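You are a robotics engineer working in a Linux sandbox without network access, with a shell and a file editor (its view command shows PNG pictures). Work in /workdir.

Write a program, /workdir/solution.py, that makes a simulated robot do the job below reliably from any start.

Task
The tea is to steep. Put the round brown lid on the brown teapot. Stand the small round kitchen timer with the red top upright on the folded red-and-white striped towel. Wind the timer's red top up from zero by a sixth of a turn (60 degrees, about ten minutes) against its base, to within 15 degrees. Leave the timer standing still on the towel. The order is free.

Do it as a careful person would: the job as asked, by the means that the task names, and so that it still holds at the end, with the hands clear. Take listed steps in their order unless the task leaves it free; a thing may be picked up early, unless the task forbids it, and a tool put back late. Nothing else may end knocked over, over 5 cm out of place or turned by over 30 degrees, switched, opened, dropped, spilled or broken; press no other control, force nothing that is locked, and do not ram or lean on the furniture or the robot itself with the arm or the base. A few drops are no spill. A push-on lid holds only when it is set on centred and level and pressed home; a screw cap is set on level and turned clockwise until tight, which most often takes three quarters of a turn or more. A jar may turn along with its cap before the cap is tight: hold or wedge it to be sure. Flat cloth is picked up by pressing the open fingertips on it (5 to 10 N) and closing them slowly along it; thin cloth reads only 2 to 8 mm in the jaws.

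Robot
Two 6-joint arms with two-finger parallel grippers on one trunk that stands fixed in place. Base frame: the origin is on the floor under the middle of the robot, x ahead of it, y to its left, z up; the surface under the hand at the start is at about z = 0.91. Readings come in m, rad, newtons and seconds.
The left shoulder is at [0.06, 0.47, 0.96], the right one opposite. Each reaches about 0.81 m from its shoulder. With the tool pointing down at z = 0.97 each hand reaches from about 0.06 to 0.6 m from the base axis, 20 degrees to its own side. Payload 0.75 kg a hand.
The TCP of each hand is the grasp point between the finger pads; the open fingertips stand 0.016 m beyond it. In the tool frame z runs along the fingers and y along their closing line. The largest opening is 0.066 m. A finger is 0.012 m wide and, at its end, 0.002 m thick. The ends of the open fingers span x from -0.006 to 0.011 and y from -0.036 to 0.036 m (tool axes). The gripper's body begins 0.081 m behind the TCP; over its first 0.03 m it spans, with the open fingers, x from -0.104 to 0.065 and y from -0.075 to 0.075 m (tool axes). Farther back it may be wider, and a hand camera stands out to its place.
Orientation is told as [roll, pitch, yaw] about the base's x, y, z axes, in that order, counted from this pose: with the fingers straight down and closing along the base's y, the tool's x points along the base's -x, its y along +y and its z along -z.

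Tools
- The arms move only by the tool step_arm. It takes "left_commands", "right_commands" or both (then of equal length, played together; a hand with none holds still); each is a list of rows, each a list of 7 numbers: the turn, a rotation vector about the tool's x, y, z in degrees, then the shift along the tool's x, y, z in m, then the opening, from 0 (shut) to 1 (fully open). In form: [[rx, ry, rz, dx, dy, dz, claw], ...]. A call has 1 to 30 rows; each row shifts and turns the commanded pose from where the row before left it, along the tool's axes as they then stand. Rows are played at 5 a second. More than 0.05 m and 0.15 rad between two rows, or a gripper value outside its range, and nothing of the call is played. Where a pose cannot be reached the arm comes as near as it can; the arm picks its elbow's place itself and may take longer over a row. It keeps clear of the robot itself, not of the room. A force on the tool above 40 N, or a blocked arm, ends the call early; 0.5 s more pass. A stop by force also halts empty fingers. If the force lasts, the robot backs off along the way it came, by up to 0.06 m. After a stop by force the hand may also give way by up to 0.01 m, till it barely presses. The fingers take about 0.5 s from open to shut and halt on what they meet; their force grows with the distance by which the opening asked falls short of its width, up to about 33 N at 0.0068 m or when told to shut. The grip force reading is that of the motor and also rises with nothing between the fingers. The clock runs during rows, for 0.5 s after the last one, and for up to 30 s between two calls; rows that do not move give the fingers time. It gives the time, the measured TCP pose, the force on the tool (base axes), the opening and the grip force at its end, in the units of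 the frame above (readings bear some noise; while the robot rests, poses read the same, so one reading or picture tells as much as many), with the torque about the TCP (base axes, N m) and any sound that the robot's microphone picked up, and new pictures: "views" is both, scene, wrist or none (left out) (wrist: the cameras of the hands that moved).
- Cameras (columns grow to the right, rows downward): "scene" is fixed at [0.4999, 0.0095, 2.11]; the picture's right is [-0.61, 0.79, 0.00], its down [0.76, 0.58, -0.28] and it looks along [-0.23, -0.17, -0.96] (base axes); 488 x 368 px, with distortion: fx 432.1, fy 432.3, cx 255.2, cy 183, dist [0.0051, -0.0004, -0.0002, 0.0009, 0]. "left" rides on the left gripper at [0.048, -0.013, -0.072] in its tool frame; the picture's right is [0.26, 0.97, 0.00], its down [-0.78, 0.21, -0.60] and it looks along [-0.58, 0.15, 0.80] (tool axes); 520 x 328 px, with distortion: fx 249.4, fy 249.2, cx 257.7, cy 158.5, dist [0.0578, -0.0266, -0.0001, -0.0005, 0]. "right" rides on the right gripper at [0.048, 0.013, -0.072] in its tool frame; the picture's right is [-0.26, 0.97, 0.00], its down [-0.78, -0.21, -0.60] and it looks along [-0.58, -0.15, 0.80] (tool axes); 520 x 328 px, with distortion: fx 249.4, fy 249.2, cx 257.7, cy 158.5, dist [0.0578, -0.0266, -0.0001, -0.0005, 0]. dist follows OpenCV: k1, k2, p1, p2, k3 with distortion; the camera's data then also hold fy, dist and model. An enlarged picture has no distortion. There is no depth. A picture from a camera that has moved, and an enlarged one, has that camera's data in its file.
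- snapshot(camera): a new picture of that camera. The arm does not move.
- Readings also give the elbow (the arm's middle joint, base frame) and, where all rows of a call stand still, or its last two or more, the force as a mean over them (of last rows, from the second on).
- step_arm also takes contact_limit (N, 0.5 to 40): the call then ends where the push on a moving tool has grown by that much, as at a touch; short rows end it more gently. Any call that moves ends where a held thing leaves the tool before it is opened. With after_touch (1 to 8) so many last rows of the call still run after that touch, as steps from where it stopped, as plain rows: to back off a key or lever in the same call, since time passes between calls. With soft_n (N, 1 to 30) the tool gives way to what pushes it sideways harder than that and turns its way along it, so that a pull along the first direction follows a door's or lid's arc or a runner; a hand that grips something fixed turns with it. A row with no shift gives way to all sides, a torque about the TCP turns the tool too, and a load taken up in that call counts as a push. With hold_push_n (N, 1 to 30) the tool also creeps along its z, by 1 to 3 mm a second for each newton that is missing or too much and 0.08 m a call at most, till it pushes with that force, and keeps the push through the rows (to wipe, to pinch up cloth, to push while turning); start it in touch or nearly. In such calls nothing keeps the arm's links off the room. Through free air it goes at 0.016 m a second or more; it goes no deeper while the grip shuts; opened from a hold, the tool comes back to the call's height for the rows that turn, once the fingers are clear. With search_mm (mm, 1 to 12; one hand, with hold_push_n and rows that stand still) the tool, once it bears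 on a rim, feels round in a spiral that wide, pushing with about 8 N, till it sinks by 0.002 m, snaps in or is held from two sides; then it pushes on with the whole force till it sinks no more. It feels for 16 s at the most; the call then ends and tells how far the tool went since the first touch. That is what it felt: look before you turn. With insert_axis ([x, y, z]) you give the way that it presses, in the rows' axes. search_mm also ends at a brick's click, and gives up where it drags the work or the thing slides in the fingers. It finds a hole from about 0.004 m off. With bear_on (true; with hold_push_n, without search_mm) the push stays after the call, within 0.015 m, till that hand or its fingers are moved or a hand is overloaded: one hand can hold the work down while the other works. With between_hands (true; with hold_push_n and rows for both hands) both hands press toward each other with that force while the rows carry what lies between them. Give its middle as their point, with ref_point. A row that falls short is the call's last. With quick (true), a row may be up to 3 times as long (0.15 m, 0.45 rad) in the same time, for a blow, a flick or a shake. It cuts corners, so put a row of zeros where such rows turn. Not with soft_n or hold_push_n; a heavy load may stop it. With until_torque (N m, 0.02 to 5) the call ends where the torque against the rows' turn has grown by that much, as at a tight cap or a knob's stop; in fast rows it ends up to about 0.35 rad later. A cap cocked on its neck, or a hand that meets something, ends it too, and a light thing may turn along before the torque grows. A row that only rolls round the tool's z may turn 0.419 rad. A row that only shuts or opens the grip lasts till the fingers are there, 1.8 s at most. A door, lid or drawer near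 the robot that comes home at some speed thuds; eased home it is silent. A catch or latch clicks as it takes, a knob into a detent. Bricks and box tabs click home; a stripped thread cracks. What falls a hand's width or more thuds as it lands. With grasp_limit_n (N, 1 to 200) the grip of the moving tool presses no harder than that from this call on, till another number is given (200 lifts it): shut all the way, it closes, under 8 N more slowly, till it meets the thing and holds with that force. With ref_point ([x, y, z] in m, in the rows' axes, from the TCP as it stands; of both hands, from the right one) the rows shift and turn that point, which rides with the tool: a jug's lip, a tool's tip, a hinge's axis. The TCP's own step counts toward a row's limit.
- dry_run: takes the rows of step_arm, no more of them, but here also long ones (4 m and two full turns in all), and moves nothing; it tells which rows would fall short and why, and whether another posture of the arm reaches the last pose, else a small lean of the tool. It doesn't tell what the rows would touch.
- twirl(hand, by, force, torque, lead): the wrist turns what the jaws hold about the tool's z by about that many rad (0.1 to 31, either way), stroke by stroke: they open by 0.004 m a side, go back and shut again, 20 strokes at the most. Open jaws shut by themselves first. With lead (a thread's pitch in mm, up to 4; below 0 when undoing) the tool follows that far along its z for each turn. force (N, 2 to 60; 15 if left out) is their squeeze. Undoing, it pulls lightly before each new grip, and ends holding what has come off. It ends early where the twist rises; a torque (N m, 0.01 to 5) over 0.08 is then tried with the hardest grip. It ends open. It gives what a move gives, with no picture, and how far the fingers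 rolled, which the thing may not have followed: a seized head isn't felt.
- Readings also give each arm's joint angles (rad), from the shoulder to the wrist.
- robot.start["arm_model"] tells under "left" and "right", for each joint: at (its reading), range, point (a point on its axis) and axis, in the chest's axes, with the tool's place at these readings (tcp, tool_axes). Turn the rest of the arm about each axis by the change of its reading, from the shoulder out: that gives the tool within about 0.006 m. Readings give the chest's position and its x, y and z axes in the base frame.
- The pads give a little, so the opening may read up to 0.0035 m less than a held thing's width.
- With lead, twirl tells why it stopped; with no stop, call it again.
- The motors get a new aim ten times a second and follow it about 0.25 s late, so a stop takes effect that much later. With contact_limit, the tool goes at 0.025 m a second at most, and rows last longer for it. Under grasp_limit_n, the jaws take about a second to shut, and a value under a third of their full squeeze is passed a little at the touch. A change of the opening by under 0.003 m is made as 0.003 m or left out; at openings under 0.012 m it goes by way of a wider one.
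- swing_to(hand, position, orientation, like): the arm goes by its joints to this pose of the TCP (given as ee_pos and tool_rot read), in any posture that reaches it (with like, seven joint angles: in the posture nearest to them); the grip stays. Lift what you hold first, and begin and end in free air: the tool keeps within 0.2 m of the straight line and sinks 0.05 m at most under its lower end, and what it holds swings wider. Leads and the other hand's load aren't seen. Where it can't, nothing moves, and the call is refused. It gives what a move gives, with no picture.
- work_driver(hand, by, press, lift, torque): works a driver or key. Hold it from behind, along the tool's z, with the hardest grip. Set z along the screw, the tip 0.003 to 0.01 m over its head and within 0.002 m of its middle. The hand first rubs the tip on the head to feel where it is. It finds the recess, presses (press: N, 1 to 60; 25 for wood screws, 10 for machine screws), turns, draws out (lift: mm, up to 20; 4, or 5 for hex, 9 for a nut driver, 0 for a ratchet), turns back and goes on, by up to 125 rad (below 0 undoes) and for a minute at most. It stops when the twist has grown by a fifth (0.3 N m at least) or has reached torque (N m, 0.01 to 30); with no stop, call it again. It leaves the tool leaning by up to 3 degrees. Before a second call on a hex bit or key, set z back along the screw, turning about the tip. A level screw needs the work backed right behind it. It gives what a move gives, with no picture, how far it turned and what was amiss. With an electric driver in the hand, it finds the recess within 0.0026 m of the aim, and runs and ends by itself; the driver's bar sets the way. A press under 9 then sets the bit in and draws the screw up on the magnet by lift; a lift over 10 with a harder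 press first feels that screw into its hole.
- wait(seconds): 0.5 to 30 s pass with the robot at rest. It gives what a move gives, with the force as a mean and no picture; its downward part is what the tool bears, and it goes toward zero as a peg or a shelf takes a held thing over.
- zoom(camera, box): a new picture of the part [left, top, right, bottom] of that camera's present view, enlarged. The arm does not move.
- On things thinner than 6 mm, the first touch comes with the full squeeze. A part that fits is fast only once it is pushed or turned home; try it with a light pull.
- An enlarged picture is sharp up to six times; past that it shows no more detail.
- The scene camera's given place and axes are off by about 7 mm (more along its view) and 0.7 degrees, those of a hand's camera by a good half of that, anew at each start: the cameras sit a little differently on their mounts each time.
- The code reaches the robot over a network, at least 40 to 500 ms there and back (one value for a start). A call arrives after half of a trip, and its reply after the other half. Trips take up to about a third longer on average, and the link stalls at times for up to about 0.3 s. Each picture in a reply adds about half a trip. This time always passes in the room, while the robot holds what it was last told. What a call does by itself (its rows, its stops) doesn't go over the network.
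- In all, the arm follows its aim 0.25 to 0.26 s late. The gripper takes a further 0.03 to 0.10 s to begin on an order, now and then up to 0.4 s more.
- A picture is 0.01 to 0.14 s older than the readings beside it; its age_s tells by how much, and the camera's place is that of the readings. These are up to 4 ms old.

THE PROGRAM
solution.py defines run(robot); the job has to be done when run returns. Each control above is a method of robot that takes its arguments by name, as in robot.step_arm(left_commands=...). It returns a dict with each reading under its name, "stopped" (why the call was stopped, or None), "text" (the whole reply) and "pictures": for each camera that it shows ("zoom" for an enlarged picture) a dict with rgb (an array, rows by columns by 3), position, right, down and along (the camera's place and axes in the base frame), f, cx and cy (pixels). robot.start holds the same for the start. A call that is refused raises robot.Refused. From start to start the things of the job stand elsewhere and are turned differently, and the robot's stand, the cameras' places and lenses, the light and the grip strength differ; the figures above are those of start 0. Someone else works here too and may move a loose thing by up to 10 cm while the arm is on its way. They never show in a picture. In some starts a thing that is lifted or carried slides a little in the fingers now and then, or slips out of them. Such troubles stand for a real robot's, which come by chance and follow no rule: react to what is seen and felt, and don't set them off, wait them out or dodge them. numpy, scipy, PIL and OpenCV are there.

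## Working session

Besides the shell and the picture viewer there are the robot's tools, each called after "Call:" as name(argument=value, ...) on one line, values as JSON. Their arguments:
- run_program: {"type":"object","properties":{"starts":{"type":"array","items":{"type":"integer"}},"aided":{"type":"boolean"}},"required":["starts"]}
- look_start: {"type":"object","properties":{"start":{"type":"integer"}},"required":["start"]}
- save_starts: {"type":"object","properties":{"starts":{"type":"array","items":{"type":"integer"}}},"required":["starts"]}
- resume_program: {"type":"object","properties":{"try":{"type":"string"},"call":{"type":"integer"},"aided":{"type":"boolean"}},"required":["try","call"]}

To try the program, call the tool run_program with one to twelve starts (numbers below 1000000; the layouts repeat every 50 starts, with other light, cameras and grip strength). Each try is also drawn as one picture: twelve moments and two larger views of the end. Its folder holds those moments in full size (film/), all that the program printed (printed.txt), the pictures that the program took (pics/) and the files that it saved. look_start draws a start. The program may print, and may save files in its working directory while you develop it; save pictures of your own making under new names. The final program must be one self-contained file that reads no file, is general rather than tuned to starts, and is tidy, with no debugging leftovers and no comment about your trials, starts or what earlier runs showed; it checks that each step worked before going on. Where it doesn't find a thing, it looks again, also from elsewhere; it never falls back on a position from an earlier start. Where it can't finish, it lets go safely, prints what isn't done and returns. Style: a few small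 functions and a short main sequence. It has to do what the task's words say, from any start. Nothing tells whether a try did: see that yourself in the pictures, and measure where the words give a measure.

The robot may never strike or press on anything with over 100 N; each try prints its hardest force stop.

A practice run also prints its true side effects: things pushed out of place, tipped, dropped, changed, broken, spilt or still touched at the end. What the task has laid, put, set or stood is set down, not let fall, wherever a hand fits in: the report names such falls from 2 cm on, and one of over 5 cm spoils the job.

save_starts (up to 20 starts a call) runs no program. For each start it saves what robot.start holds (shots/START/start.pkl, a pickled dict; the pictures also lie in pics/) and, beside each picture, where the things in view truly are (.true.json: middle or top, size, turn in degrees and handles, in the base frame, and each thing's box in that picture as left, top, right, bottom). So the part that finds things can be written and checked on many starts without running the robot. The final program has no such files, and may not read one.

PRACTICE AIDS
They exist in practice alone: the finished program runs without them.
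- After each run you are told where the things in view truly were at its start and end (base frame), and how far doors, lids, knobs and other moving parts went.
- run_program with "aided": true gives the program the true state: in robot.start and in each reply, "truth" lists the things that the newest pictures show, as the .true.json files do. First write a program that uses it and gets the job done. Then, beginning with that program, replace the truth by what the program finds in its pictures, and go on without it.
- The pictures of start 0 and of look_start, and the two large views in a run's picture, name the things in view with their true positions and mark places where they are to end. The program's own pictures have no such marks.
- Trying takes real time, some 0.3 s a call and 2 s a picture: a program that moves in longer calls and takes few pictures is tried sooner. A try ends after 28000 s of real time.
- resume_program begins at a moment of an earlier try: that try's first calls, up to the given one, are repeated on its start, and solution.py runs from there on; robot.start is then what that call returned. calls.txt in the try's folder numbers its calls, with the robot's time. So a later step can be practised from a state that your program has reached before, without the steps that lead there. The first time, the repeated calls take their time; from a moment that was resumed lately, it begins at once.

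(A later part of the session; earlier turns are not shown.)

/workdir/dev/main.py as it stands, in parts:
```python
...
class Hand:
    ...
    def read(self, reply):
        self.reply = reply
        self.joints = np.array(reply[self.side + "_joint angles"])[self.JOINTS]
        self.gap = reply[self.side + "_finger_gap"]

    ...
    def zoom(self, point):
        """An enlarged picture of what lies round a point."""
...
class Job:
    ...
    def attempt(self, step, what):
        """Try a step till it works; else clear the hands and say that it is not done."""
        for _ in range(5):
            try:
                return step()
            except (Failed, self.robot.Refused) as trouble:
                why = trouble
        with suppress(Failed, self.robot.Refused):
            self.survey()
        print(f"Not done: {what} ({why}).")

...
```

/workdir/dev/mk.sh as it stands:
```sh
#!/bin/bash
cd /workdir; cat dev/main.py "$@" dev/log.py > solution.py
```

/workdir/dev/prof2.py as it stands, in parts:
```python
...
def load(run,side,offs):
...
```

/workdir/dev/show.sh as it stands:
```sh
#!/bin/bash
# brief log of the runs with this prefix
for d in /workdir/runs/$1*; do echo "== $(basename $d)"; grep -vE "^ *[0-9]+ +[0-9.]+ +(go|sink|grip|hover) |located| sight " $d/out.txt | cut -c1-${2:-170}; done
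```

```bash
cd /workdir && cat > dev/slip.py <<'E'
import pickle,sys,glob,numpy as np
for d in sorted(glob.glob('runs/01[2345]*')):
    try: log,ex=pickle.load(open(d+'/log.pkl','rb'))
    except Exception as e: print(d,e); continue
    for i,(n,k,r) in enumerate(log):
        if n!='step_arm': continue
        side='left' if 'left_commands' in k else 'right'
        rows=k[side+'_commands']
        if rows[-1][6]==0 and i>0:
            # first shut call
            pk=[ (nn,kk) for nn,kk,_ in log[:i] if nn=='step_arm' and side+'_commands' in kk]
            if pk and pk[-1][1][side+'_commands'][-1][6]>0:
                s=f"{d[5:]} {i} {side} gap {r[side+'_finger_gap']} force {r[side+'_finger_force']} z {r[side+'_ee_pos'][2]}"
                for j in range(i+1,min(i+5,len(log))):
                    nn,kk,rr=log[j]
                    if nn=='step_arm' and side+'_commands' in kk and kk[side+'_commands'][-1][6]==0:
                        s+=f" | n{len(kk[side+'_commands'])} g{rr[side+'_finger_gap']} f{rr[side+'_finger_force']} z{rr[side+'_ee_pos'][2]:.3f} {'SLIP'+rr['stopped'][14:17] if rr['stopped'] else ''}"
                print(s)
E
python3 dev/slip.py | cut -c1-230
```

```text
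012_start22 22 right gap 0.0185 force 33.2 z 0.9536 | n1 g0.0185 f32.6 z0.954  | n10 g0.0185 f33.1 z1.109  | n1 g0.0185 f33.2 z1.109 
012_start38 19 right gap 0.0184 force 33.3 z 0.9522 | n1 g0.0184 f33.0 z0.952  | n10 g0.0184 f33.2 z1.102  | n1 g0.0184 f33.2 z1.104 
012_start5 19 right gap 0.0186 force 21.1 z 0.9514 | n1 g0.0186 f21.5 z0.951  | n10 g0.0186 f20.9 z1.104  | n1 g0.0186 f21.0 z1.104 
013_start0 22 right gap 0.0183 force 32.7 z 0.9511 | n10 g0.0183 f33.1 z1.103  | n8 g0.0183 f32.6 z1.101  | n1 g0.0183 f33.0 z1.102 
013_start0 50 left gap 0.0603 force 32.7 z 0.9641 | n1 g0.0605 f32.6 z0.964  | n9 g0.0603 f32.8 z0.963 
013_start0 74 left gap 0.0608 force 32.5 z 0.9636 | n1 g0.0608 f32.7 z0.964  | n1 g0.0608 f33.4 z0.963 
013_start0 101 left gap 0.0606 force 33.7 z 0.962 | n1 g0.0606 f32.8 z0.962  | n1 g0.0606 f32.7 z0.962 
013_start0 128 left gap 0.0605 force 33.1 z 0.9626 | n1 g0.0605 f33.3 z0.962  | n1 g0.0605 f33.1 z0.962 
013_start0 168 right gap 0.0605 force 32.5 z 0.9659 | n4 g0.0605 f33.2 z1.013  | n11 g0.0605 f33.0 z1.021  | n1 g0.0605 f32.9 z1.021 
013_start10 20 right gap 0.0187 force 32.9 z 0.9549 | n10 g0.0187 f32.9 z1.110  | n7 g0.0187 f32.8 z1.098  | n1 g0.0187 f33.3 z1.098 
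013_start10 51 left gap 0.0609 force 33.2 z 0.9665 | n1 g0.0609 f33.1 z0.966  | n9 g0.0609 f33.2 z0.965 
013_start10 77 left gap 0.0 force 26.0 z 0.9668
013_start10 94 left gap 0.0609 force 32.4 z 0.9682 | n4 g0.0607 f32.2 z1.027  | n7 g0.0607 f32.7 z1.018  | n1 g0.0607 f32.5 z1.018 
013_start10 123 left gap 0.0605 force 33.5 z 0.968 | n4 g0.0605 f33.0 z1.025  | n7 g0.0605 f33.0 z1.018  | n1 g0.0605 f33.1 z1.018 
013_start10 152 left gap 0.0605 force 33.2 z 0.9682 | n4 g0.0605 f33.0 z1.026  | n7 g0.0605 f33.2 z1.017  | n1 g0.0605 f32.9 z1.018 
013_start10 181 left gap 0.0607 force 33.0 z 0.969 | n4 g0.0607 f32.5 z1.027  | n7 g0.0607 f33.4 z1.021  | n1 g0.0607 f32.7 z1.021 
013_start16 21 right gap 0.0187 force 33.6 z 0.9493 | n10 g0.0187 f32.7 z1.101  | n7 g0.0186 f33.3 z1.097  | n1 g0.0186 f33.0 z1.096 
013_start16 48 left gap 0.0608 force 32.8 z 0.9671 | n1 g0.0608 f32.7 z0.967  | n9 g0.0608 f33.0 z0.969 
013_start16 65 left gap 0.0604 force 32.6 z 0.9697 | n1 g0.0604 f33.0 z0.970  | n1 g0.0604 f33.3 z0.970 
013_start16 82 left gap 0.0605 force 33.1 z 0.9682 | n1 g0.0605 f33.6 z0.968  | n1 g0.0605 f33.3 z0.968 
013_start16 107 left gap 0.0605 force 33.3 z 0.9689 | n4 g0.0604 f33.5 z1.031  | n8 g0.0604 f32.9 z1.020  | n1 g0.0604 f32.7 z1.020 
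013_start16 136 left gap 0.0606 force 32.8 z 0.9694 | n4 g0.0606 f33.2 z1.030  | n8 g0.0606 f32.9 z1.018  | n1 g0.0606 f33.0 z1.019 
013_start16 168 left gap 0.0607 force 32.8 z 0.9696 | n4 g0.0607 f32.7 z1.029  | n8 g0.0607 f32.9 z1.020  | n1 g0.0607 f32.6 z1.020 
013_start16 197 left gap 0.0607 force 33.5 z 0.9689 | n4 g0.0607 f32.6 z1.031  | n8 g0.0604 f31.6 z1.019  | n1 g0.0604 f32.3 z1.020 
013_start16 228 left gap 0.0607 force 32.7 z 0.9702 | n4 g0.0607 f33.0 z1.030  | n8 g0.0607 f32.9 z1.020  | n1 g0.0607 f32.8 z1.020 
013_start21 19 right gap 0.0185 force 32.3 z 0.9542 | n10 g0.0185 f31.6 z1.107  | n10 g0.0185 f31.8 z1.102  | n1 g0.0185 f31.6 z1.103 
013_start21 47 left gap 0.0605 force 32.1 z 0.9645 | n1 g0.0605 f32.0 z0.964  | n9 g0.0605 f31.5 z0.965 
013_start21 61 left gap 0.0605 force 31.9 z 0.9635 | n1 g0.0605 f31.8 z0.963  | n2 g0.0605 f31.8 z0.964 
013_start21 83 left gap 0.0605 force 32.0 z 0.9633 | n4 g0.0605 f32.1 z1.024  | n11 g0.0605 f31.7 z1.013  | n1 g0.0605 f31.6 z1.014 
013_start21 112 left gap 0.0605 force 32.2 z 0.9649 | n4 g0.0605 f32.2 z1.024  | n11 g0.0605 f31.8 z1.016  | n1 g0.0605 f32.2 z1.016 
013_start21 142 left gap 0.0605 force 32.0 z 0.9617 | n4 g0.0605 f32.0 z1.022  | n11 g0.0605 f31.9 z1.014  | n1 g0.0605 f31.6 z1.014 
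013_start21 171 left gap 0.0607 force 31.7 z 0.9641 | n4 g0.0607 f31.9 z1.025  | n11 g0.0607 f31.9 z1.014  | n1 g0.0607 f31.8 z1.014 
013_start21 200 left gap 0.0609 force 32.4 z 0.9635 | n4 g0.0609 f32.5 z1.023  | n11 g0.0609 f32.0 z1.010  | n1 g0.0609 f32.6 z1.011 
013_start22 19 right gap 0.0182 force 33.0 z 0.9536 | n10 g0.0182 f33.6 z1.107  | n9 g0.0182 f32.9 z1.094  | n1 g0.0182 f32.8 z1.094 
013_start22 50 left gap 0.0608 force 32.8 z 0.963 | n1 g0.0608 f32.8 z0.963  | n9 g0.0608 f32.3 z0.962 
013_start22 64 left gap 0.0606 force 32.7 z 0.9656 | n1 g0.0606 f33.5 z0.966  | n1 g0.0606 f33.0 z0.966 
013_start22 86 left gap 0.0608 force 33.0 z 0.9645 | n4 g0.0608 f33.1 z1.020  | n6 g0.0608 f33.1 z1.017  | n1 g0.0608 f33.1 z1.018 
013_start7 33 right gap 0.0186 force 28.0 z 0.9486 | n10 g0.0186 f26.7 z1.099  | n7 g0.0186 f27.2 z1.099  | n1 g0.0186 f27.3 z1.097 
013_start7 61 left gap 0.0606 force 27.1 z 0.966 | n1 g0.0606 f27.4 z0.966  | n9 g0.0606 f26.9 z0.966 
013_start7 87 right gap 0.0609 force 26.8 z 0.9593 | n4 g0.0 f21.4 z1.012 SLIP 4 
013_start7 106 right gap 0.0609 force 26.4 z 0.9584 | n4 g0.0609 f26.7 z1.001  | n7 g0.0609 f27.3 z1.008 SLIP 2  | n1 g0.0609 f27.2 z1.012 
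014_start1 21 right gap 0.0185 force 32.8 z 0.9534 | n10 g0.0185 f32.8 z1.102  | n11 g0.0185 f32.6 z1.103  | n1 g0.0185 f32.7 z1.103 
014_start1 49 left gap 0.0608 force 32.8 z 0.9676 | n1 g0.0608 f33.1 z0.968  | n10 g0.0608 f32.7 z0.967 
014_start1 76 right gap 0.0608 force 33.5 z 0.9678 | n3 g0.0608 f32.7 z1.004  | n8 g0.0 f26.2 z1.011 SLIP 6 
014_start1 100 right gap 0.0605 force 33.0 z 0.966 | n3 g0.0605 f33.0 z1.006  | n4 g0.0605 f33.2 z1.008  | n1 g0.0605 f33.2 z1.009 
014_start10 26 right gap 0.0187 force 33.4 z 0.9539 | n10 g0.0187 f32.8 z1.108  | n13 g0.0187 f32.7 z1.102  | n1 g0.0187 f33.0 z1.103 
014_start10 52 left gap 0.0607 force 32.8 z 0.9678 | n1 g0.0607 f33.2 z0.968  | n10 g0.0607 f33.0 z0.966 
014_start10 79 left gap 0.0609 force 32.8 z 0.9671 | n3 g0.0609 f32.7 z1.011  | n10 g0.0609 f32.6 z1.007  | n1 g0.0609 f32.9 z1.006 
014_start16 28 right gap 0.0185 force 33.2 z 0.9482 | n10 g0.0185 f33.3 z1.095  | n6 g0.0183 f33.0 z1.098  | n1 g0.0182 f33.2 z1.098 
014_start16 65 right gap 0.0184 force 33.0 z 0.9484 | n10 g0.0 f25.9 z1.039 SLIP 7 
014_start16 88 right gap 0.0184 force 33.4 z 0.9491 | n10 g0.0184 f33.0 z1.097  | n6 g0.0184 f33.3 z1.098  | n1 g0.0184 f33.3 z1.098 
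014_start16 124 right gap 0.0186 force 32.9 z 0.9492 | n10 g0.0186 f33.4 z1.097  | n6 g0.0186 f32.8 z1.098  | n1 g0.0186 f33.3 z1.098 
014_start16 155 left gap 0.0609 force 33.1 z 0.9666 | n1 g0.0609 f32.8 z0.967  | n10 g0.0609 f32.5 z0.969 
014_start16 182 left gap 0.0605 force 32.8 z 0.9702 | n3 g0.0605 f33.1 z1.013  | n10 g0.0605 f33.0 z1.009  | n1 g0.0605 f33.0 z1.009 
014_start28 19 right gap 0.0186 force 25.8 z 0.946 | n10 g0.0186 f26.4 z1.094  | n11 g0.0186 f26.1 z1.098  | n1 g0.0186 f25.5 z1.098 
014_start28 47 left gap 0.0606 force 25.5 z 0.9635 | n1 g0.0606 f25.8 z0.963  | n10 g0.0606 f26.4 z0.966 
014_start28 81 left gap 0.0609 force 26.1 z 0.9642 | n3 g0.0609 f26.2 z1.007  | n10 g0.0609 f26.2 z1.005  | n1 g0.0609 f26.1 z1.006 
014_start36 20 right gap 0.0185 force 27.1 z 0.9489 | n10 g0.0185 f26.7 z1.096  | n8 g0.0185 f27.3 z1.098  | n1 g0.0185 f27.5 z1.098 
014_start36 46 left gap 0.0605 force 27.6 z 0.9661 | n1 g0.0605 f27.2 z0.966  | n10 g0.0605 f26.7 z0.964 
014_start36 81 left gap 0.0609 force 27.2 z 0.9657 | n3 g0.0609 f26.9 z1.010  | n9 g0.0609 f27.3 z1.007  | n1 g0.0609 f27.2 z1.007 
014_start7 21 right gap 0.0186 force 26.7 z 0.9463 | n10 g0.0186 f27.1 z1.095  | n8 g0.0186 f27.2 z1.095  | n1 g0.0186 f27.1 z1.096 
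014_start7 49 left gap 0.0 force 21.0 z 0.9628
014_start7 68 left gap 0.0612 force 26.5 z 0.963 | n1 g0.0612 f26.1 z0.964  | n10 g0.0612 f26.7 z0.964 
014_start7 88 left gap 0.0612 force 27.3 z 0.9651 | n1 g0.0612 f27.0 z0.966  | n10 g0.0612 f27.4 z0.966 
014_start7 116 right gap 0.0609 force 27.1 z 0.9583 | n4 g0.0609 f26.9 z0.992  | n7 g0.0609 f27.2 z0.998  | n1 g0.0609 f27.0 z0.997 
014_start7 151 right gap 0.0612 force 27.1 z 0.9561 | n3 g0.0612 f27.2 z0.994  | n7 g0.0612 f27.2 z0.996  | n1 g0.0612 f27.4 z0.996 
014_start7 185 right gap 0.0609 force 26.7 z 0.9549 | n3 g0.0609 f26.5 z0.992  | n6 g0.0609 f27.1 z0.995  | n1 g0.0609 f27.0 z0.994 
014_start7 221 left gap 0.0609 force 27.1 z 0.9662 | n1 g0.0609 f27.2 z0.966  | n3 g0.0609 f27.0 z0.966 
014_start7 249 right gap 0.0612 force 26.5 z 0.9565 | n3 g0.0612 f26.9 z0.996  | n6 g0.0612 f26.7 z0.996  | n1 g0.0612 f27.0 z0.996 
014_start7 282 right gap 0.0606 force 26.8 z 0.9586 | n3 g0.0606 f27.3 z0.993  | n7 g0.0606 f27.3 z0.997  | n1 g0.0606 f27.1 z0.996 
015_start0 19 right gap 0.0183 force 32.9 z 0.9519 | n10 g0.0 f25.9 z1.078 SLIP 9 
015_start0 42 right gap 0.0183 force 32.9 z 0.9512 | n10 g0.0183 f33.3 z1.101  | n11 g0.0183 f33.4 z1.101  | n1 g0.0183 f32.6 z1.101 
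015_start0 70 left gap 0.0605 force 32.8 z 0.9648 | n1 g0.0605 f33.0 z0.965  | n10 g0.0605 f32.9 z0.964 
015_start0 108 right gap 0.0605 force 32.8 z 0.9692 | n3 g0.0605 f32.5 z1.006  | n14 g0.0605 f32.8 z1.006  | n1 g0.0605 f32.4 z1.005 
015_start16 19 right gap 0.0186 force 33.2 z 0.9489 | n10 g0.0 f24.2 z1.099 SLIP 10
015_start16 42 right gap 0.0187 force 32.5 z 0.9489 | n10 g0.0185 f32.6 z1.095  | n9 g0.0185 f33.4 z1.097  | n1 g0.0185 f33.1 z1.097 
015_start16 74 left gap 0.0609 force 33.4 z 0.9651 | n1 g0.0609 f32.9 z0.965  | n10 g0.0609 f32.6 z0.967 
015_start16 101 left gap 0.0605 force 33.0 z 0.9696 | n3 g0.0605 f32.8 z1.012  | n10 g0.0 f23.5 z1.014 SLIP 10
015_start18 27 right gap 0.0183 force 33.3 z 0.9514 | n10 g0.0183 f33.3 z1.101  | n8 g0.0185 f32.9 z1.101  | n1 g0.0185 f32.7 z1.101 
015_start18 54 left gap 0.0605 force 32.6 z 0.9642 | n1 g0.0605 f32.9 z0.964  | n10 g0.0605 f32.9 z0.964 
015_start18 84 left gap 0.0607 force 32.9 z 0.9618 | n3 g0.0607 f33.2 z1.008  | n10 g0.0607 f33.1 z1.002  | n1 g0.0607 f32.4 z1.002 
015_start21 19 right gap 0.0185 force 32.0 z 0.9546 | n10 g0.0185 f31.8 z1.105  | n12 g0.0185 f32.1 z1.105  | n1 g0.0185 f32.0 z1.105 
015_start21 50 left gap 0.0607 force 31.9 z 0.9661 | n1 g0.0607 f31.9 z0.966  | n10 g0.0607 f31.6 z0.967 
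015_start21 74 left gap 0.0605 force 31.6 z 0.9638 | n3 g0.0605 f32.2 z1.008  | n13 g0.0605 f32.1 z1.004  | n1 g0.0605 f32.5 z1.004 
015_start22 19 right gap 0.0182 force 32.8 z 0.9537 | n10 g0.0182 f33.4 z1.104  | n11 g0.0182 f33.0 z1.099  | n1 g0.0182 f33.2 z1.099 
015_start22 49 left gap 0.0608 force 32.7 z 0.9647 | n2 g0.0608 f33.0 z0.964  | n10 g0.0608 f33.0 z0.964 
015_start22 76 left gap 0.0606 force 33.2 z 0.9643 | n3 g0.0606 f32.7 z1.005  | n7 g0.0606 f32.0 z1.006  | n1 g0.0606 f33.0 z1.006 
015_start7 29 right gap 0.0189 force 26.9 z 0.9474 | n10 g0.0 f18.7 z1.012 SLIP 5 
015_start7 52 right gap 0.0189 force 26.6 z 0.9473 | n10 g0.0 f21.2 z1.042 SLIP 7 
015_start7 77 right gap 0.0186 force 26.6 z 0.9481 | n10 g0.0 f20.9 z1.043 SLIP 7 
015_start7 101 right gap 0.0186 force 27.2 z 0.9468 | n10 g0.0 f19.0 z1.027 SLIP 6 
015_start7 121 left gap 0.0609 force 27.6 z 0.9656 | n2 g0.0609 f26.3 z0.965  | n10 g0.0609 f26.9 z0.966 
015_start7 152 right gap 0.0609 force 26.8 z 0.956 | n3 g0.0609 f26.9 z0.993  | n9 g0.0 f18.7 z0.997 SLIP 7 
015_start7 175 right gap 0.0606 force 27.8 z 0.9576 | n3 g0.0606 f27.3 z0.994  | n5 g0.0606 f26.9 z0.996  | n1 g0.0606 f26.8 z0.996 
```

```bash
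cd /workdir && sed -n 25,36p runs/015_start7/calls.txt | cut -c1-200; python3 - <<'E'
import pickle,numpy as np
np.set_printoptions(precision=4,suppress=True,linewidth=200)
log,ex=pickle.load(open('runs/015_start7/log.pkl','rb'))
for i in (29,30,31,32):
    n,k,r=log[i]; print(i,n,r['time'] if 'time' in r else None)
    if n=='step_arm': print(np.array(k['right_commands'])); print({a:b for a,b in r.items() if a.startswith('right') or a in('stopped','sound','sounds')})
print(log[31][2].keys())
E
ls runs/015_start7/film
```

```text
25 38.4 s step_arm
26 39.4 s step_arm
27 40.4 s step_arm
28 41.7 s step_arm
29 43.5 s step_arm
30 43.8 s snapshot
31 46.5 s step_arm
32 48.3 s step_arm
33 50.4 s step_arm
34 51.8 s step_arm
35 53.9 s swing_to
36 54.2 s snapshot
29 step_arm 43.5
[[-0. -0.  0.  0.  0.  0.  0.]
 [-0. -0.  0.  0.  0.  0.  0.]
 [-0. -0.  0.  0.  0.  0.  0.]]
{'stopped': None, 'right_ee_pos': [0.5232, -0.3495, 0.9474], 'right_tool_rot': [-0.031, -0.656, 0.44], 'right_wrist_force': [1.4, 0.1, 8.3], 'right_mean force': [2.15, 0.22, 7.74], 'right_ft_torque': [-0.07, 0.54, 0.15], 'right_finger_gap': 0.0189, 'right_finger_force': 26.9, 'right_joint angles': [0.209, 0.122, 0.0, 1.953, 0.26, 0.433, -0.422], 'right_elbow': [0.1529, -0.4501, 1.2511], "right joints allow a turn about the tool's z of": [3.491, -2.618]}
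30 snapshot None
31 step_arm 46.5
[[ 0.2979 -2.3196 -0.3812 -0.0256  0.0011 -0.0279  0.    ]
 [ 0.392   0.0531  0.3816 -0.0085 -0.0046 -0.0122  0.    ]
 [ 0.088   0.033   0.0337 -0.0091 -0.0007 -0.0119  0.    ]
 [ 0.0812  0.0298  0.0357 -0.0091 -0.0007 -0.0119  0.    ]
 [ 0.0755  0.0272  0.0376 -0.0091 -0.0007 -0.0119  0.    ]
 [ 0.0706  0.0252  0.0395 -0.0091 -0.0007 -0.0119  0.    ]
 [ 0.0663  0.0236  0.0414 -0.0091 -0.0007 -0.0119  0.    ]
 [ 0.0625  0.0222  0.0432 -0.0091 -0.0007 -0.0119  0.    ]
 [ 0.0591  0.021   0.0451 -0.0091 -0.0007 -0.0119  0.    ]
 [ 0.0559  0.0199  0.047  -0.0091 -0.0007 -0.0119  0.    ]]
{'stopped': 'stopped in row 5 (right hand): the held thing left the tool; the commanded pose is now the measured one', 'right_ee_pos': [0.5229, -0.3505, 1.0115], 'right_tool_rot': [-0.031, -0.653, 0.436], 'right_wrist_force': [-0.4, 0.8, -0.3], 'right_ft_torque': [-0.06, -0.21, 0.0], 'right_finger_gap': 0.0, 'right_finger_force': 18.7, 'right_joint angles': [0.208, 0.038, 0.0, 1.827, 0.182, 0.639, -0.33], 'right_elbow': [0.13, -0.4549, 1.257], "right joints allow a turn about the tool's z of": [3.316, -2.618]}
32 step_arm 48.3
[[ 0.  0.  0. -0.  0.  0.  1.]
 [ 0.  0.  0.  0.  0.  0.  1.]
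 [ 0.  0.  0.  0.  0.  0.  1.]]
{'stopped': None, 'right_ee_pos': [0.5229, -0.3504, 1.0115], 'right_tool_rot': [-0.029, -0.653, 0.438], 'right_wrist_force': [-1.5, 1.4, -0.2], 'right_mean force': [-1.79, 0.69, -1.43], 'right_ft_torque': [-0.05, -0.28, -0.03], 'right_finger_gap': 0.066, 'right_finger_force': 0.1, 'right_joint angles': [0.208, 0.038, 0.0, 1.827, 0.185, 0.641, -0.333], 'right_elbow': [0.13, -0.4549, 1.257], "right joints allow a turn about the tool's z of": [3.316, -2.618]}
dict_keys(['stopped', 'time', 'left_ee_pos', 'left_tool_rot', 'left_wrist_force', 'left_ft_torque', 'left_finger_gap', 'left_finger_force', 'left_joint angles', 'left_elbow', 'right_ee_pos', 'right_tool_rot', 'right_wrist_force', 'right_ft_torque', 'right_finger_gap', 'right_finger_force', 'right_joint angles', 'right_elbow', "right joints allow a turn about the tool's z of", 'chest position', 'chest axes', 'stopped in row 5 (right hand)', 'truth', 'pictures'])
00_0s.png
01_15s.png
02_38s.png
03_66s.png
04_87s.png
05_108s.png
06_129s.png
07_156s.png
08_178s.png
09_237s.png
10_274s.png
11_293s.png
```

```bash
cd /workdir && cat > solution.py <<'E'
import numpy as np
ROWS=[[0.2979,-2.3196,-0.3812,-0.0256,0.0011,-0.0279,0],[0.392,0.0531,0.3816,-0.0085,-0.0046,-0.0122,0]]+[[0.07,0.03,0.035,-0.0091,-0.0007,-0.0119,0]]*8
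def show(r):
    t=[x for x in r.get('truth',[]) if x['name']=='teapot lid']
    print(r['time'],r['right_ee_pos'],r['right_finger_gap'],r['right_finger_force'],r['stopped'],[(x['centre'],x['tilt'],x['yaw']) for x in t])
def run(robot):
    show(robot.step_arm(right_commands=[[0]*7],views='wrist'))
    robot.zoom(camera='right',box=[130,80,330,230])
    for row in ROWS:
        r=robot.step_arm(right_commands=[row],views='wrist'); show(r)
        if r['stopped']: break
E
```

```text
(no output)
```

Call:
resume_program(try="015_start7", call=29, aided=true)

```text
start 7: the program ran to its end; ended at 48 s after 4 calls; force stops 0; side effects: none; picture: runs/016_start7/film.png
truly, at the start (base frame, m): teapot lid middle [0.492, -0.267, 0.93], turned 84.0 degrees; teapot middle [0.67, -0.294, 0.969], turned 90.0 degrees; kitchen timer middle [0.408, 0.094, 0.927], turned -11.0 degrees; folded tea towel middle [0.468, -0.093, 0.918], turned -81.0 degrees; dial middle [0.408, 0.094, 0.958], turned to 0.0 degrees (shut 0.0, open 355.0); mug middle [0.45, 0.481, 0.965], turned -90.0 degrees; kitchen scale tare button middle [0.579, 0.65, 0.929], slid to -0.0 (shut 0.0, open 0.002)
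truly, at the end (base frame, m): teapot lid middle [0.458, -0.374, 0.93], turned 85.0 degrees; teapot middle [0.67, -0.294, 0.969], turned 90.0 degrees; kitchen timer middle [0.408, 0.094, 0.927], turned -11.0 degrees; folded tea towel middle [0.468, -0.093, 0.918], turned -81.0 degrees; dial middle [0.408, 0.094, 0.958], turned to 0.0 degrees (shut 0.0, open 355.0); mug middle [0.45, 0.481, 0.965], turned -90.0 degrees; tumbler middle [0.75, -0.53, 0.956], turned -90.0 degrees; sink stopper middle [0.835, -0.3, 0.938], turned -90.0 degrees; dish brush middle [0.85, -0.12, 0.93], turned -84.0 degrees; mug middle [0.601, -0.701, 0.772], turned 29.0 degrees; cereal bowl middle [0.74, 0.01, 0.944], turned -90.0 degrees; kitchen scale tare button middle [0.579, 0.65, 0.929], slid to -0.0 (shut 0.0, open 0.002); steel scourer middle [0.969, -0.342, 0.97]; drip tray middle [0.968, -0.377, 0.92], turned -90.0 degrees
truly, parts that move: dial turns from 0 (shut) to 355 (open) degrees: 0 at the start, 0 to 0 on the way, 0 at the end; kitchen scale tare button slides from 0 (shut) to 2 (open) mm: -0 at the start, -0 to -0 on the way, -0 at the end; wide unit top drawer slides from 0 (shut) to 420 (open) mm: 0 at the start, 0 to 0 on the way, 0 at the end
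44.5 [0.5234, -0.3497, 0.9474] 0.0189 26.4 None [([0.524, -0.35, 0.93], 0, 81.0)]
46.2 [0.5221, -0.349, 0.9607] 0.0204 0.1 None [([0.523, -0.349, 0.935], 1, 81.0)]
47.6 [0.5228, -0.3477, 0.9658] 0.0 18.6 stopped in row 1 (right hand): the held thing left the tool; the commanded pose is now the measured one [([0.458, -0.374, 0.93], 0, 85.0)]
```

```bash
cd /workdir && ls runs/016_start7/pics && python3 - <<'E'
import cv2,glob,numpy as np
fs=sorted(glob.glob('runs/016_start7/pics/*right.png')+glob.glob('runs/016_start7/pics/*zoom.png'))
ims=[cv2.resize(cv2.imread(f),(520,328)) for f in fs][-4:]
while len(ims)<4: ims.append(ims[-1]*0)
cv2.imwrite('pics/t.png',np.vstack([np.hstack(ims[:2]),np.hstack(ims[2:])])); print(fs)
E
```

```text
038_right.json
038_right.png
039_zoom.json
039_zoom.png
040_right.json
040_right.png
041_right.json
041_right.png
['runs/016_start7/pics/038_right.png', 'runs/016_start7/pics/039_zoom.png', 'runs/016_start7/pics/040_right.png', 'runs/016_start7/pics/041_right.png']
```

View /workdir/pics/t.png

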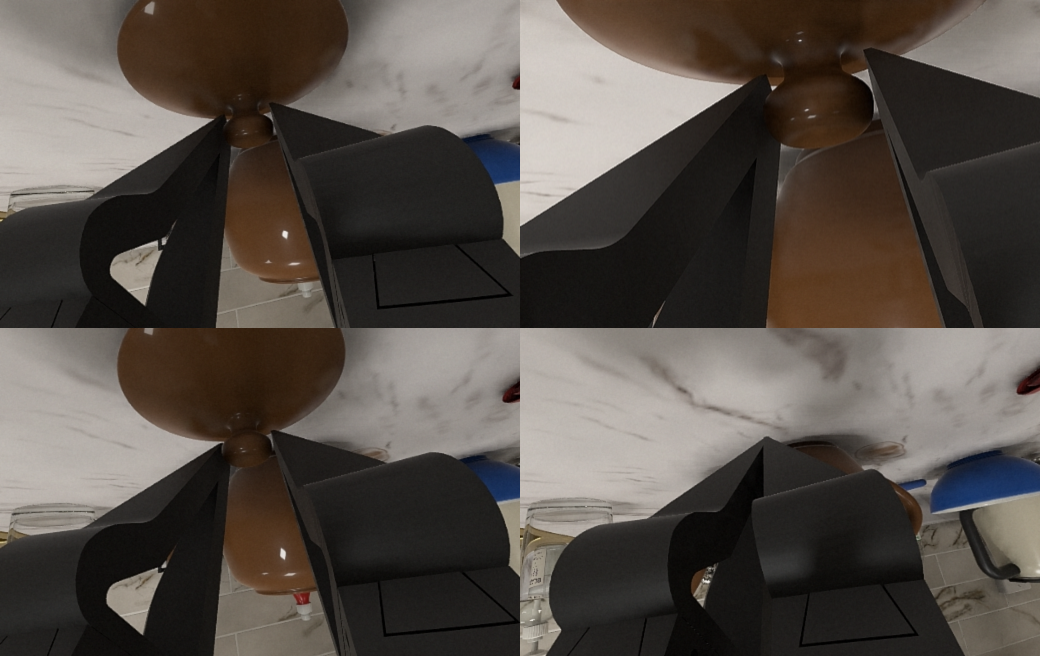

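```bash
cd /workdir && python3 - <<'E'
s=open('dev/main.py').read()
s=s.replace("""        for _ in range(5):
            try:
                return step()""","""        for _ in range(12):
            try:
                return step()""")
open('dev/main.py','w').write(s)
E
dev/mk.sh; dev/show.sh 015_start16 200; dev/show.sh 015_start0 200
```

```text
== 015_start16
 20  26.5 has_moved False 0.0 teapot:[0.67, -0.144, 0.969] yaw90.0 tilt0 
 21  30.1 STOPPED step_arm stopped in row 10 (right hand): the held thing left the tool; the commanded pose is now the measured one
 21  30.1 FAILED stopped in row 10 (right hand): the held thing left the tool; the commanded pose is now the measured one
 43  59.3 has_moved False 0.0 teapot:[0.67, -0.144, 0.969] yaw90.0 tilt0 
 46  65.8 held lid share 0.275 0.3125 change [ 0.2 -0.  -0. ] [ 1.  -0.4 -0.6] foot [29.8  0.2 27.5]
 47  65.8 has_moved False 0.0 teapot:[0.67, -0.144, 0.969] yaw90.0 tilt0 lid-mouth [-3.5  1.9 41. ] tilt 4
 53  71.0 ALIGN believed [ 0.5 -0.5  9.3] lid-mouth [-2.2  0.1  9. ] tilt 1 lean 0.905
 55  72.4 has_moved False 0.0 teapot:[0.67, -0.144, 0.969] yaw90.0 tilt0 lid-mouth [0.5 0.9 1. ] tilt 1
 60  80.3 covered True 1.0 1.1518 lid-mouth [0.5 0.9 0. ] tilt 0
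 81 107.5 scale [None, None] share 0.8375 kitchen timer:[0.329, 0.171, 0.927] yaw-50.0 tilt0 dial:66.2
 84 112.5 scale [np.float64(-139.7), np.float64(65.0)] share 0.725 kitchen timer:[0.329, 0.171, 0.927] yaw-50.0 tilt0 dial:65.7
 87 116.0 on_towel False kitchen timer:[0.329, 0.171, 0.927] yaw-50.0 tilt0 dial:65.3 folded tea towel:[0.483, 0.0, 0.918] yaw13.0 tilt0
 89 120.9 towel [0.48  0.013 0.927] folded tea towel:[0.483, 0.0, 0.918] yaw13.0 tilt0
102 135.7 has_moved False 0.0 folded tea towel:[0.483, 0.0, 0.918] yaw13.0 tilt0 
104 140.6 STOPPED step_arm stopped in row 10 (left hand): the held thing left the tool; the commanded pose is now the measured one
104 140.6 FAILED stopped in row 10 (left hand): the held thing left the tool; the commanded pose is now the measured one
109 147.4 on_towel True kitchen timer:[0.479, 0.012, 0.944] yaw-48.0 tilt0 dial:62.7 folded tea towel:[0.483, 0.0, 0.918] yaw13.0 tilt0
109 147.4 END kitchen timer:[0.479, 0.012, 0.944] yaw-48.0 tilt0 dial:62.7 folded tea towel:[0.483, 0.0, 0.918] yaw13.0 tilt0 lid-mouth [0.5 0.9 0. ] tilt 0
== 015_start0
 20  27.7 has_moved False 0.0 teapot:[0.62, -0.344, 0.969] yaw90.0 tilt0 
 21  31.3 STOPPED step_arm stopped in row 9 (right hand): the held thing left the tool; the commanded pose is now the measured one
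 21  31.3 FAILED stopped in row 9 (right hand): the held thing left the tool; the commanded pose is now the measured one
 43  62.8 has_moved False 0.0 teapot:[0.62, -0.344, 0.969] yaw90.0 tilt0 
 46  70.1 held lid share 0.425 0.45 change [-0.1  0.  -0. ] [-1.  -0.4 -0.3] foot [14.8 -0.  38.1]
 47  70.1 has_moved False 0.0 teapot:[0.62, -0.344, 0.969] yaw90.0 tilt0 lid-mouth [-3.9  0.9 41. ] tilt 4
 51  74.3 ALIGN believed [ 0.9 -0.6 14.8] lid-mouth [-0.5 -1.9 15. ] tilt 2 lean 0.4254
 53  76.0 has_moved False 0.0 teapot:[0.62, -0.344, 0.969] yaw90.0 tilt0 lid-mouth [-1.   0.2  0. ] tilt 0
 58  84.0 covered True 1.0 1.1174 lid-mouth [-1.   0.2  0. ] tilt 0
 77 112.9 scale [None, None] share 0.8625 kitchen timer:[0.27, 0.121, 0.927] yaw91.0 tilt0 dial:66.8
 80 118.4 scale [None, None] share 0.8375 kitchen timer:[0.27, 0.121, 0.927] yaw91.0 tilt0 dial:66.2
 83 123.3 scale [None, None] share 0.8 kitchen timer:[0.27, 0.121, 0.927] yaw91.0 tilt0 dial:65.7
 87 134.0 scale [np.float64(0.5), np.float64(64.2)] share 0.725 kitchen timer:[0.27, 0.121, 0.927] yaw91.0 tilt0 dial:64.7
 90 138.0 on_towel False kitchen timer:[0.27, 0.121, 0.927] yaw91.0 tilt0 dial:64.3 folded tea towel:[0.41, -0.179, 0.918] yaw-141.0 tilt0
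 92 142.3 towel [ 0.405 -0.188  0.927] folded tea towel:[0.41, -0.179, 0.918] yaw-141.0 tilt0
109 163.3 has_moved False 0.0 folded tea towel:[0.41, -0.179, 0.918] yaw-141.0 tilt0 
112 169.9 held timer share 0.8125 0.8375 change [-0.2  0.   0. ] [ 1.5 -0.4  2. ] foot [25.   0.  51.6]
113 169.9 has_moved False 0.81 folded tea towel:[0.41, -0.179, 0.918] yaw-141.0 tilt0 
117 174.3 has_moved False 0.36 folded tea towel:[0.41, -0.179, 0.918] yaw-141.0 tilt0 
122 182.5 on_towel True kitchen timer:[0.402, -0.185, 0.944] yaw57.0 tilt0 dial:60.1 folded tea towel:[0.41, -0.179, 0.918] yaw-141.0 tilt0
122 182.5 END kitchen timer:[0.402, -0.185, 0.944] yaw57.0 tilt0 dial:60.1 folded tea towel:[0.41, -0.179, 0.918] yaw-141.0 tilt0 lid-mouth [-1.   0.2  0. ] tilt 0
```

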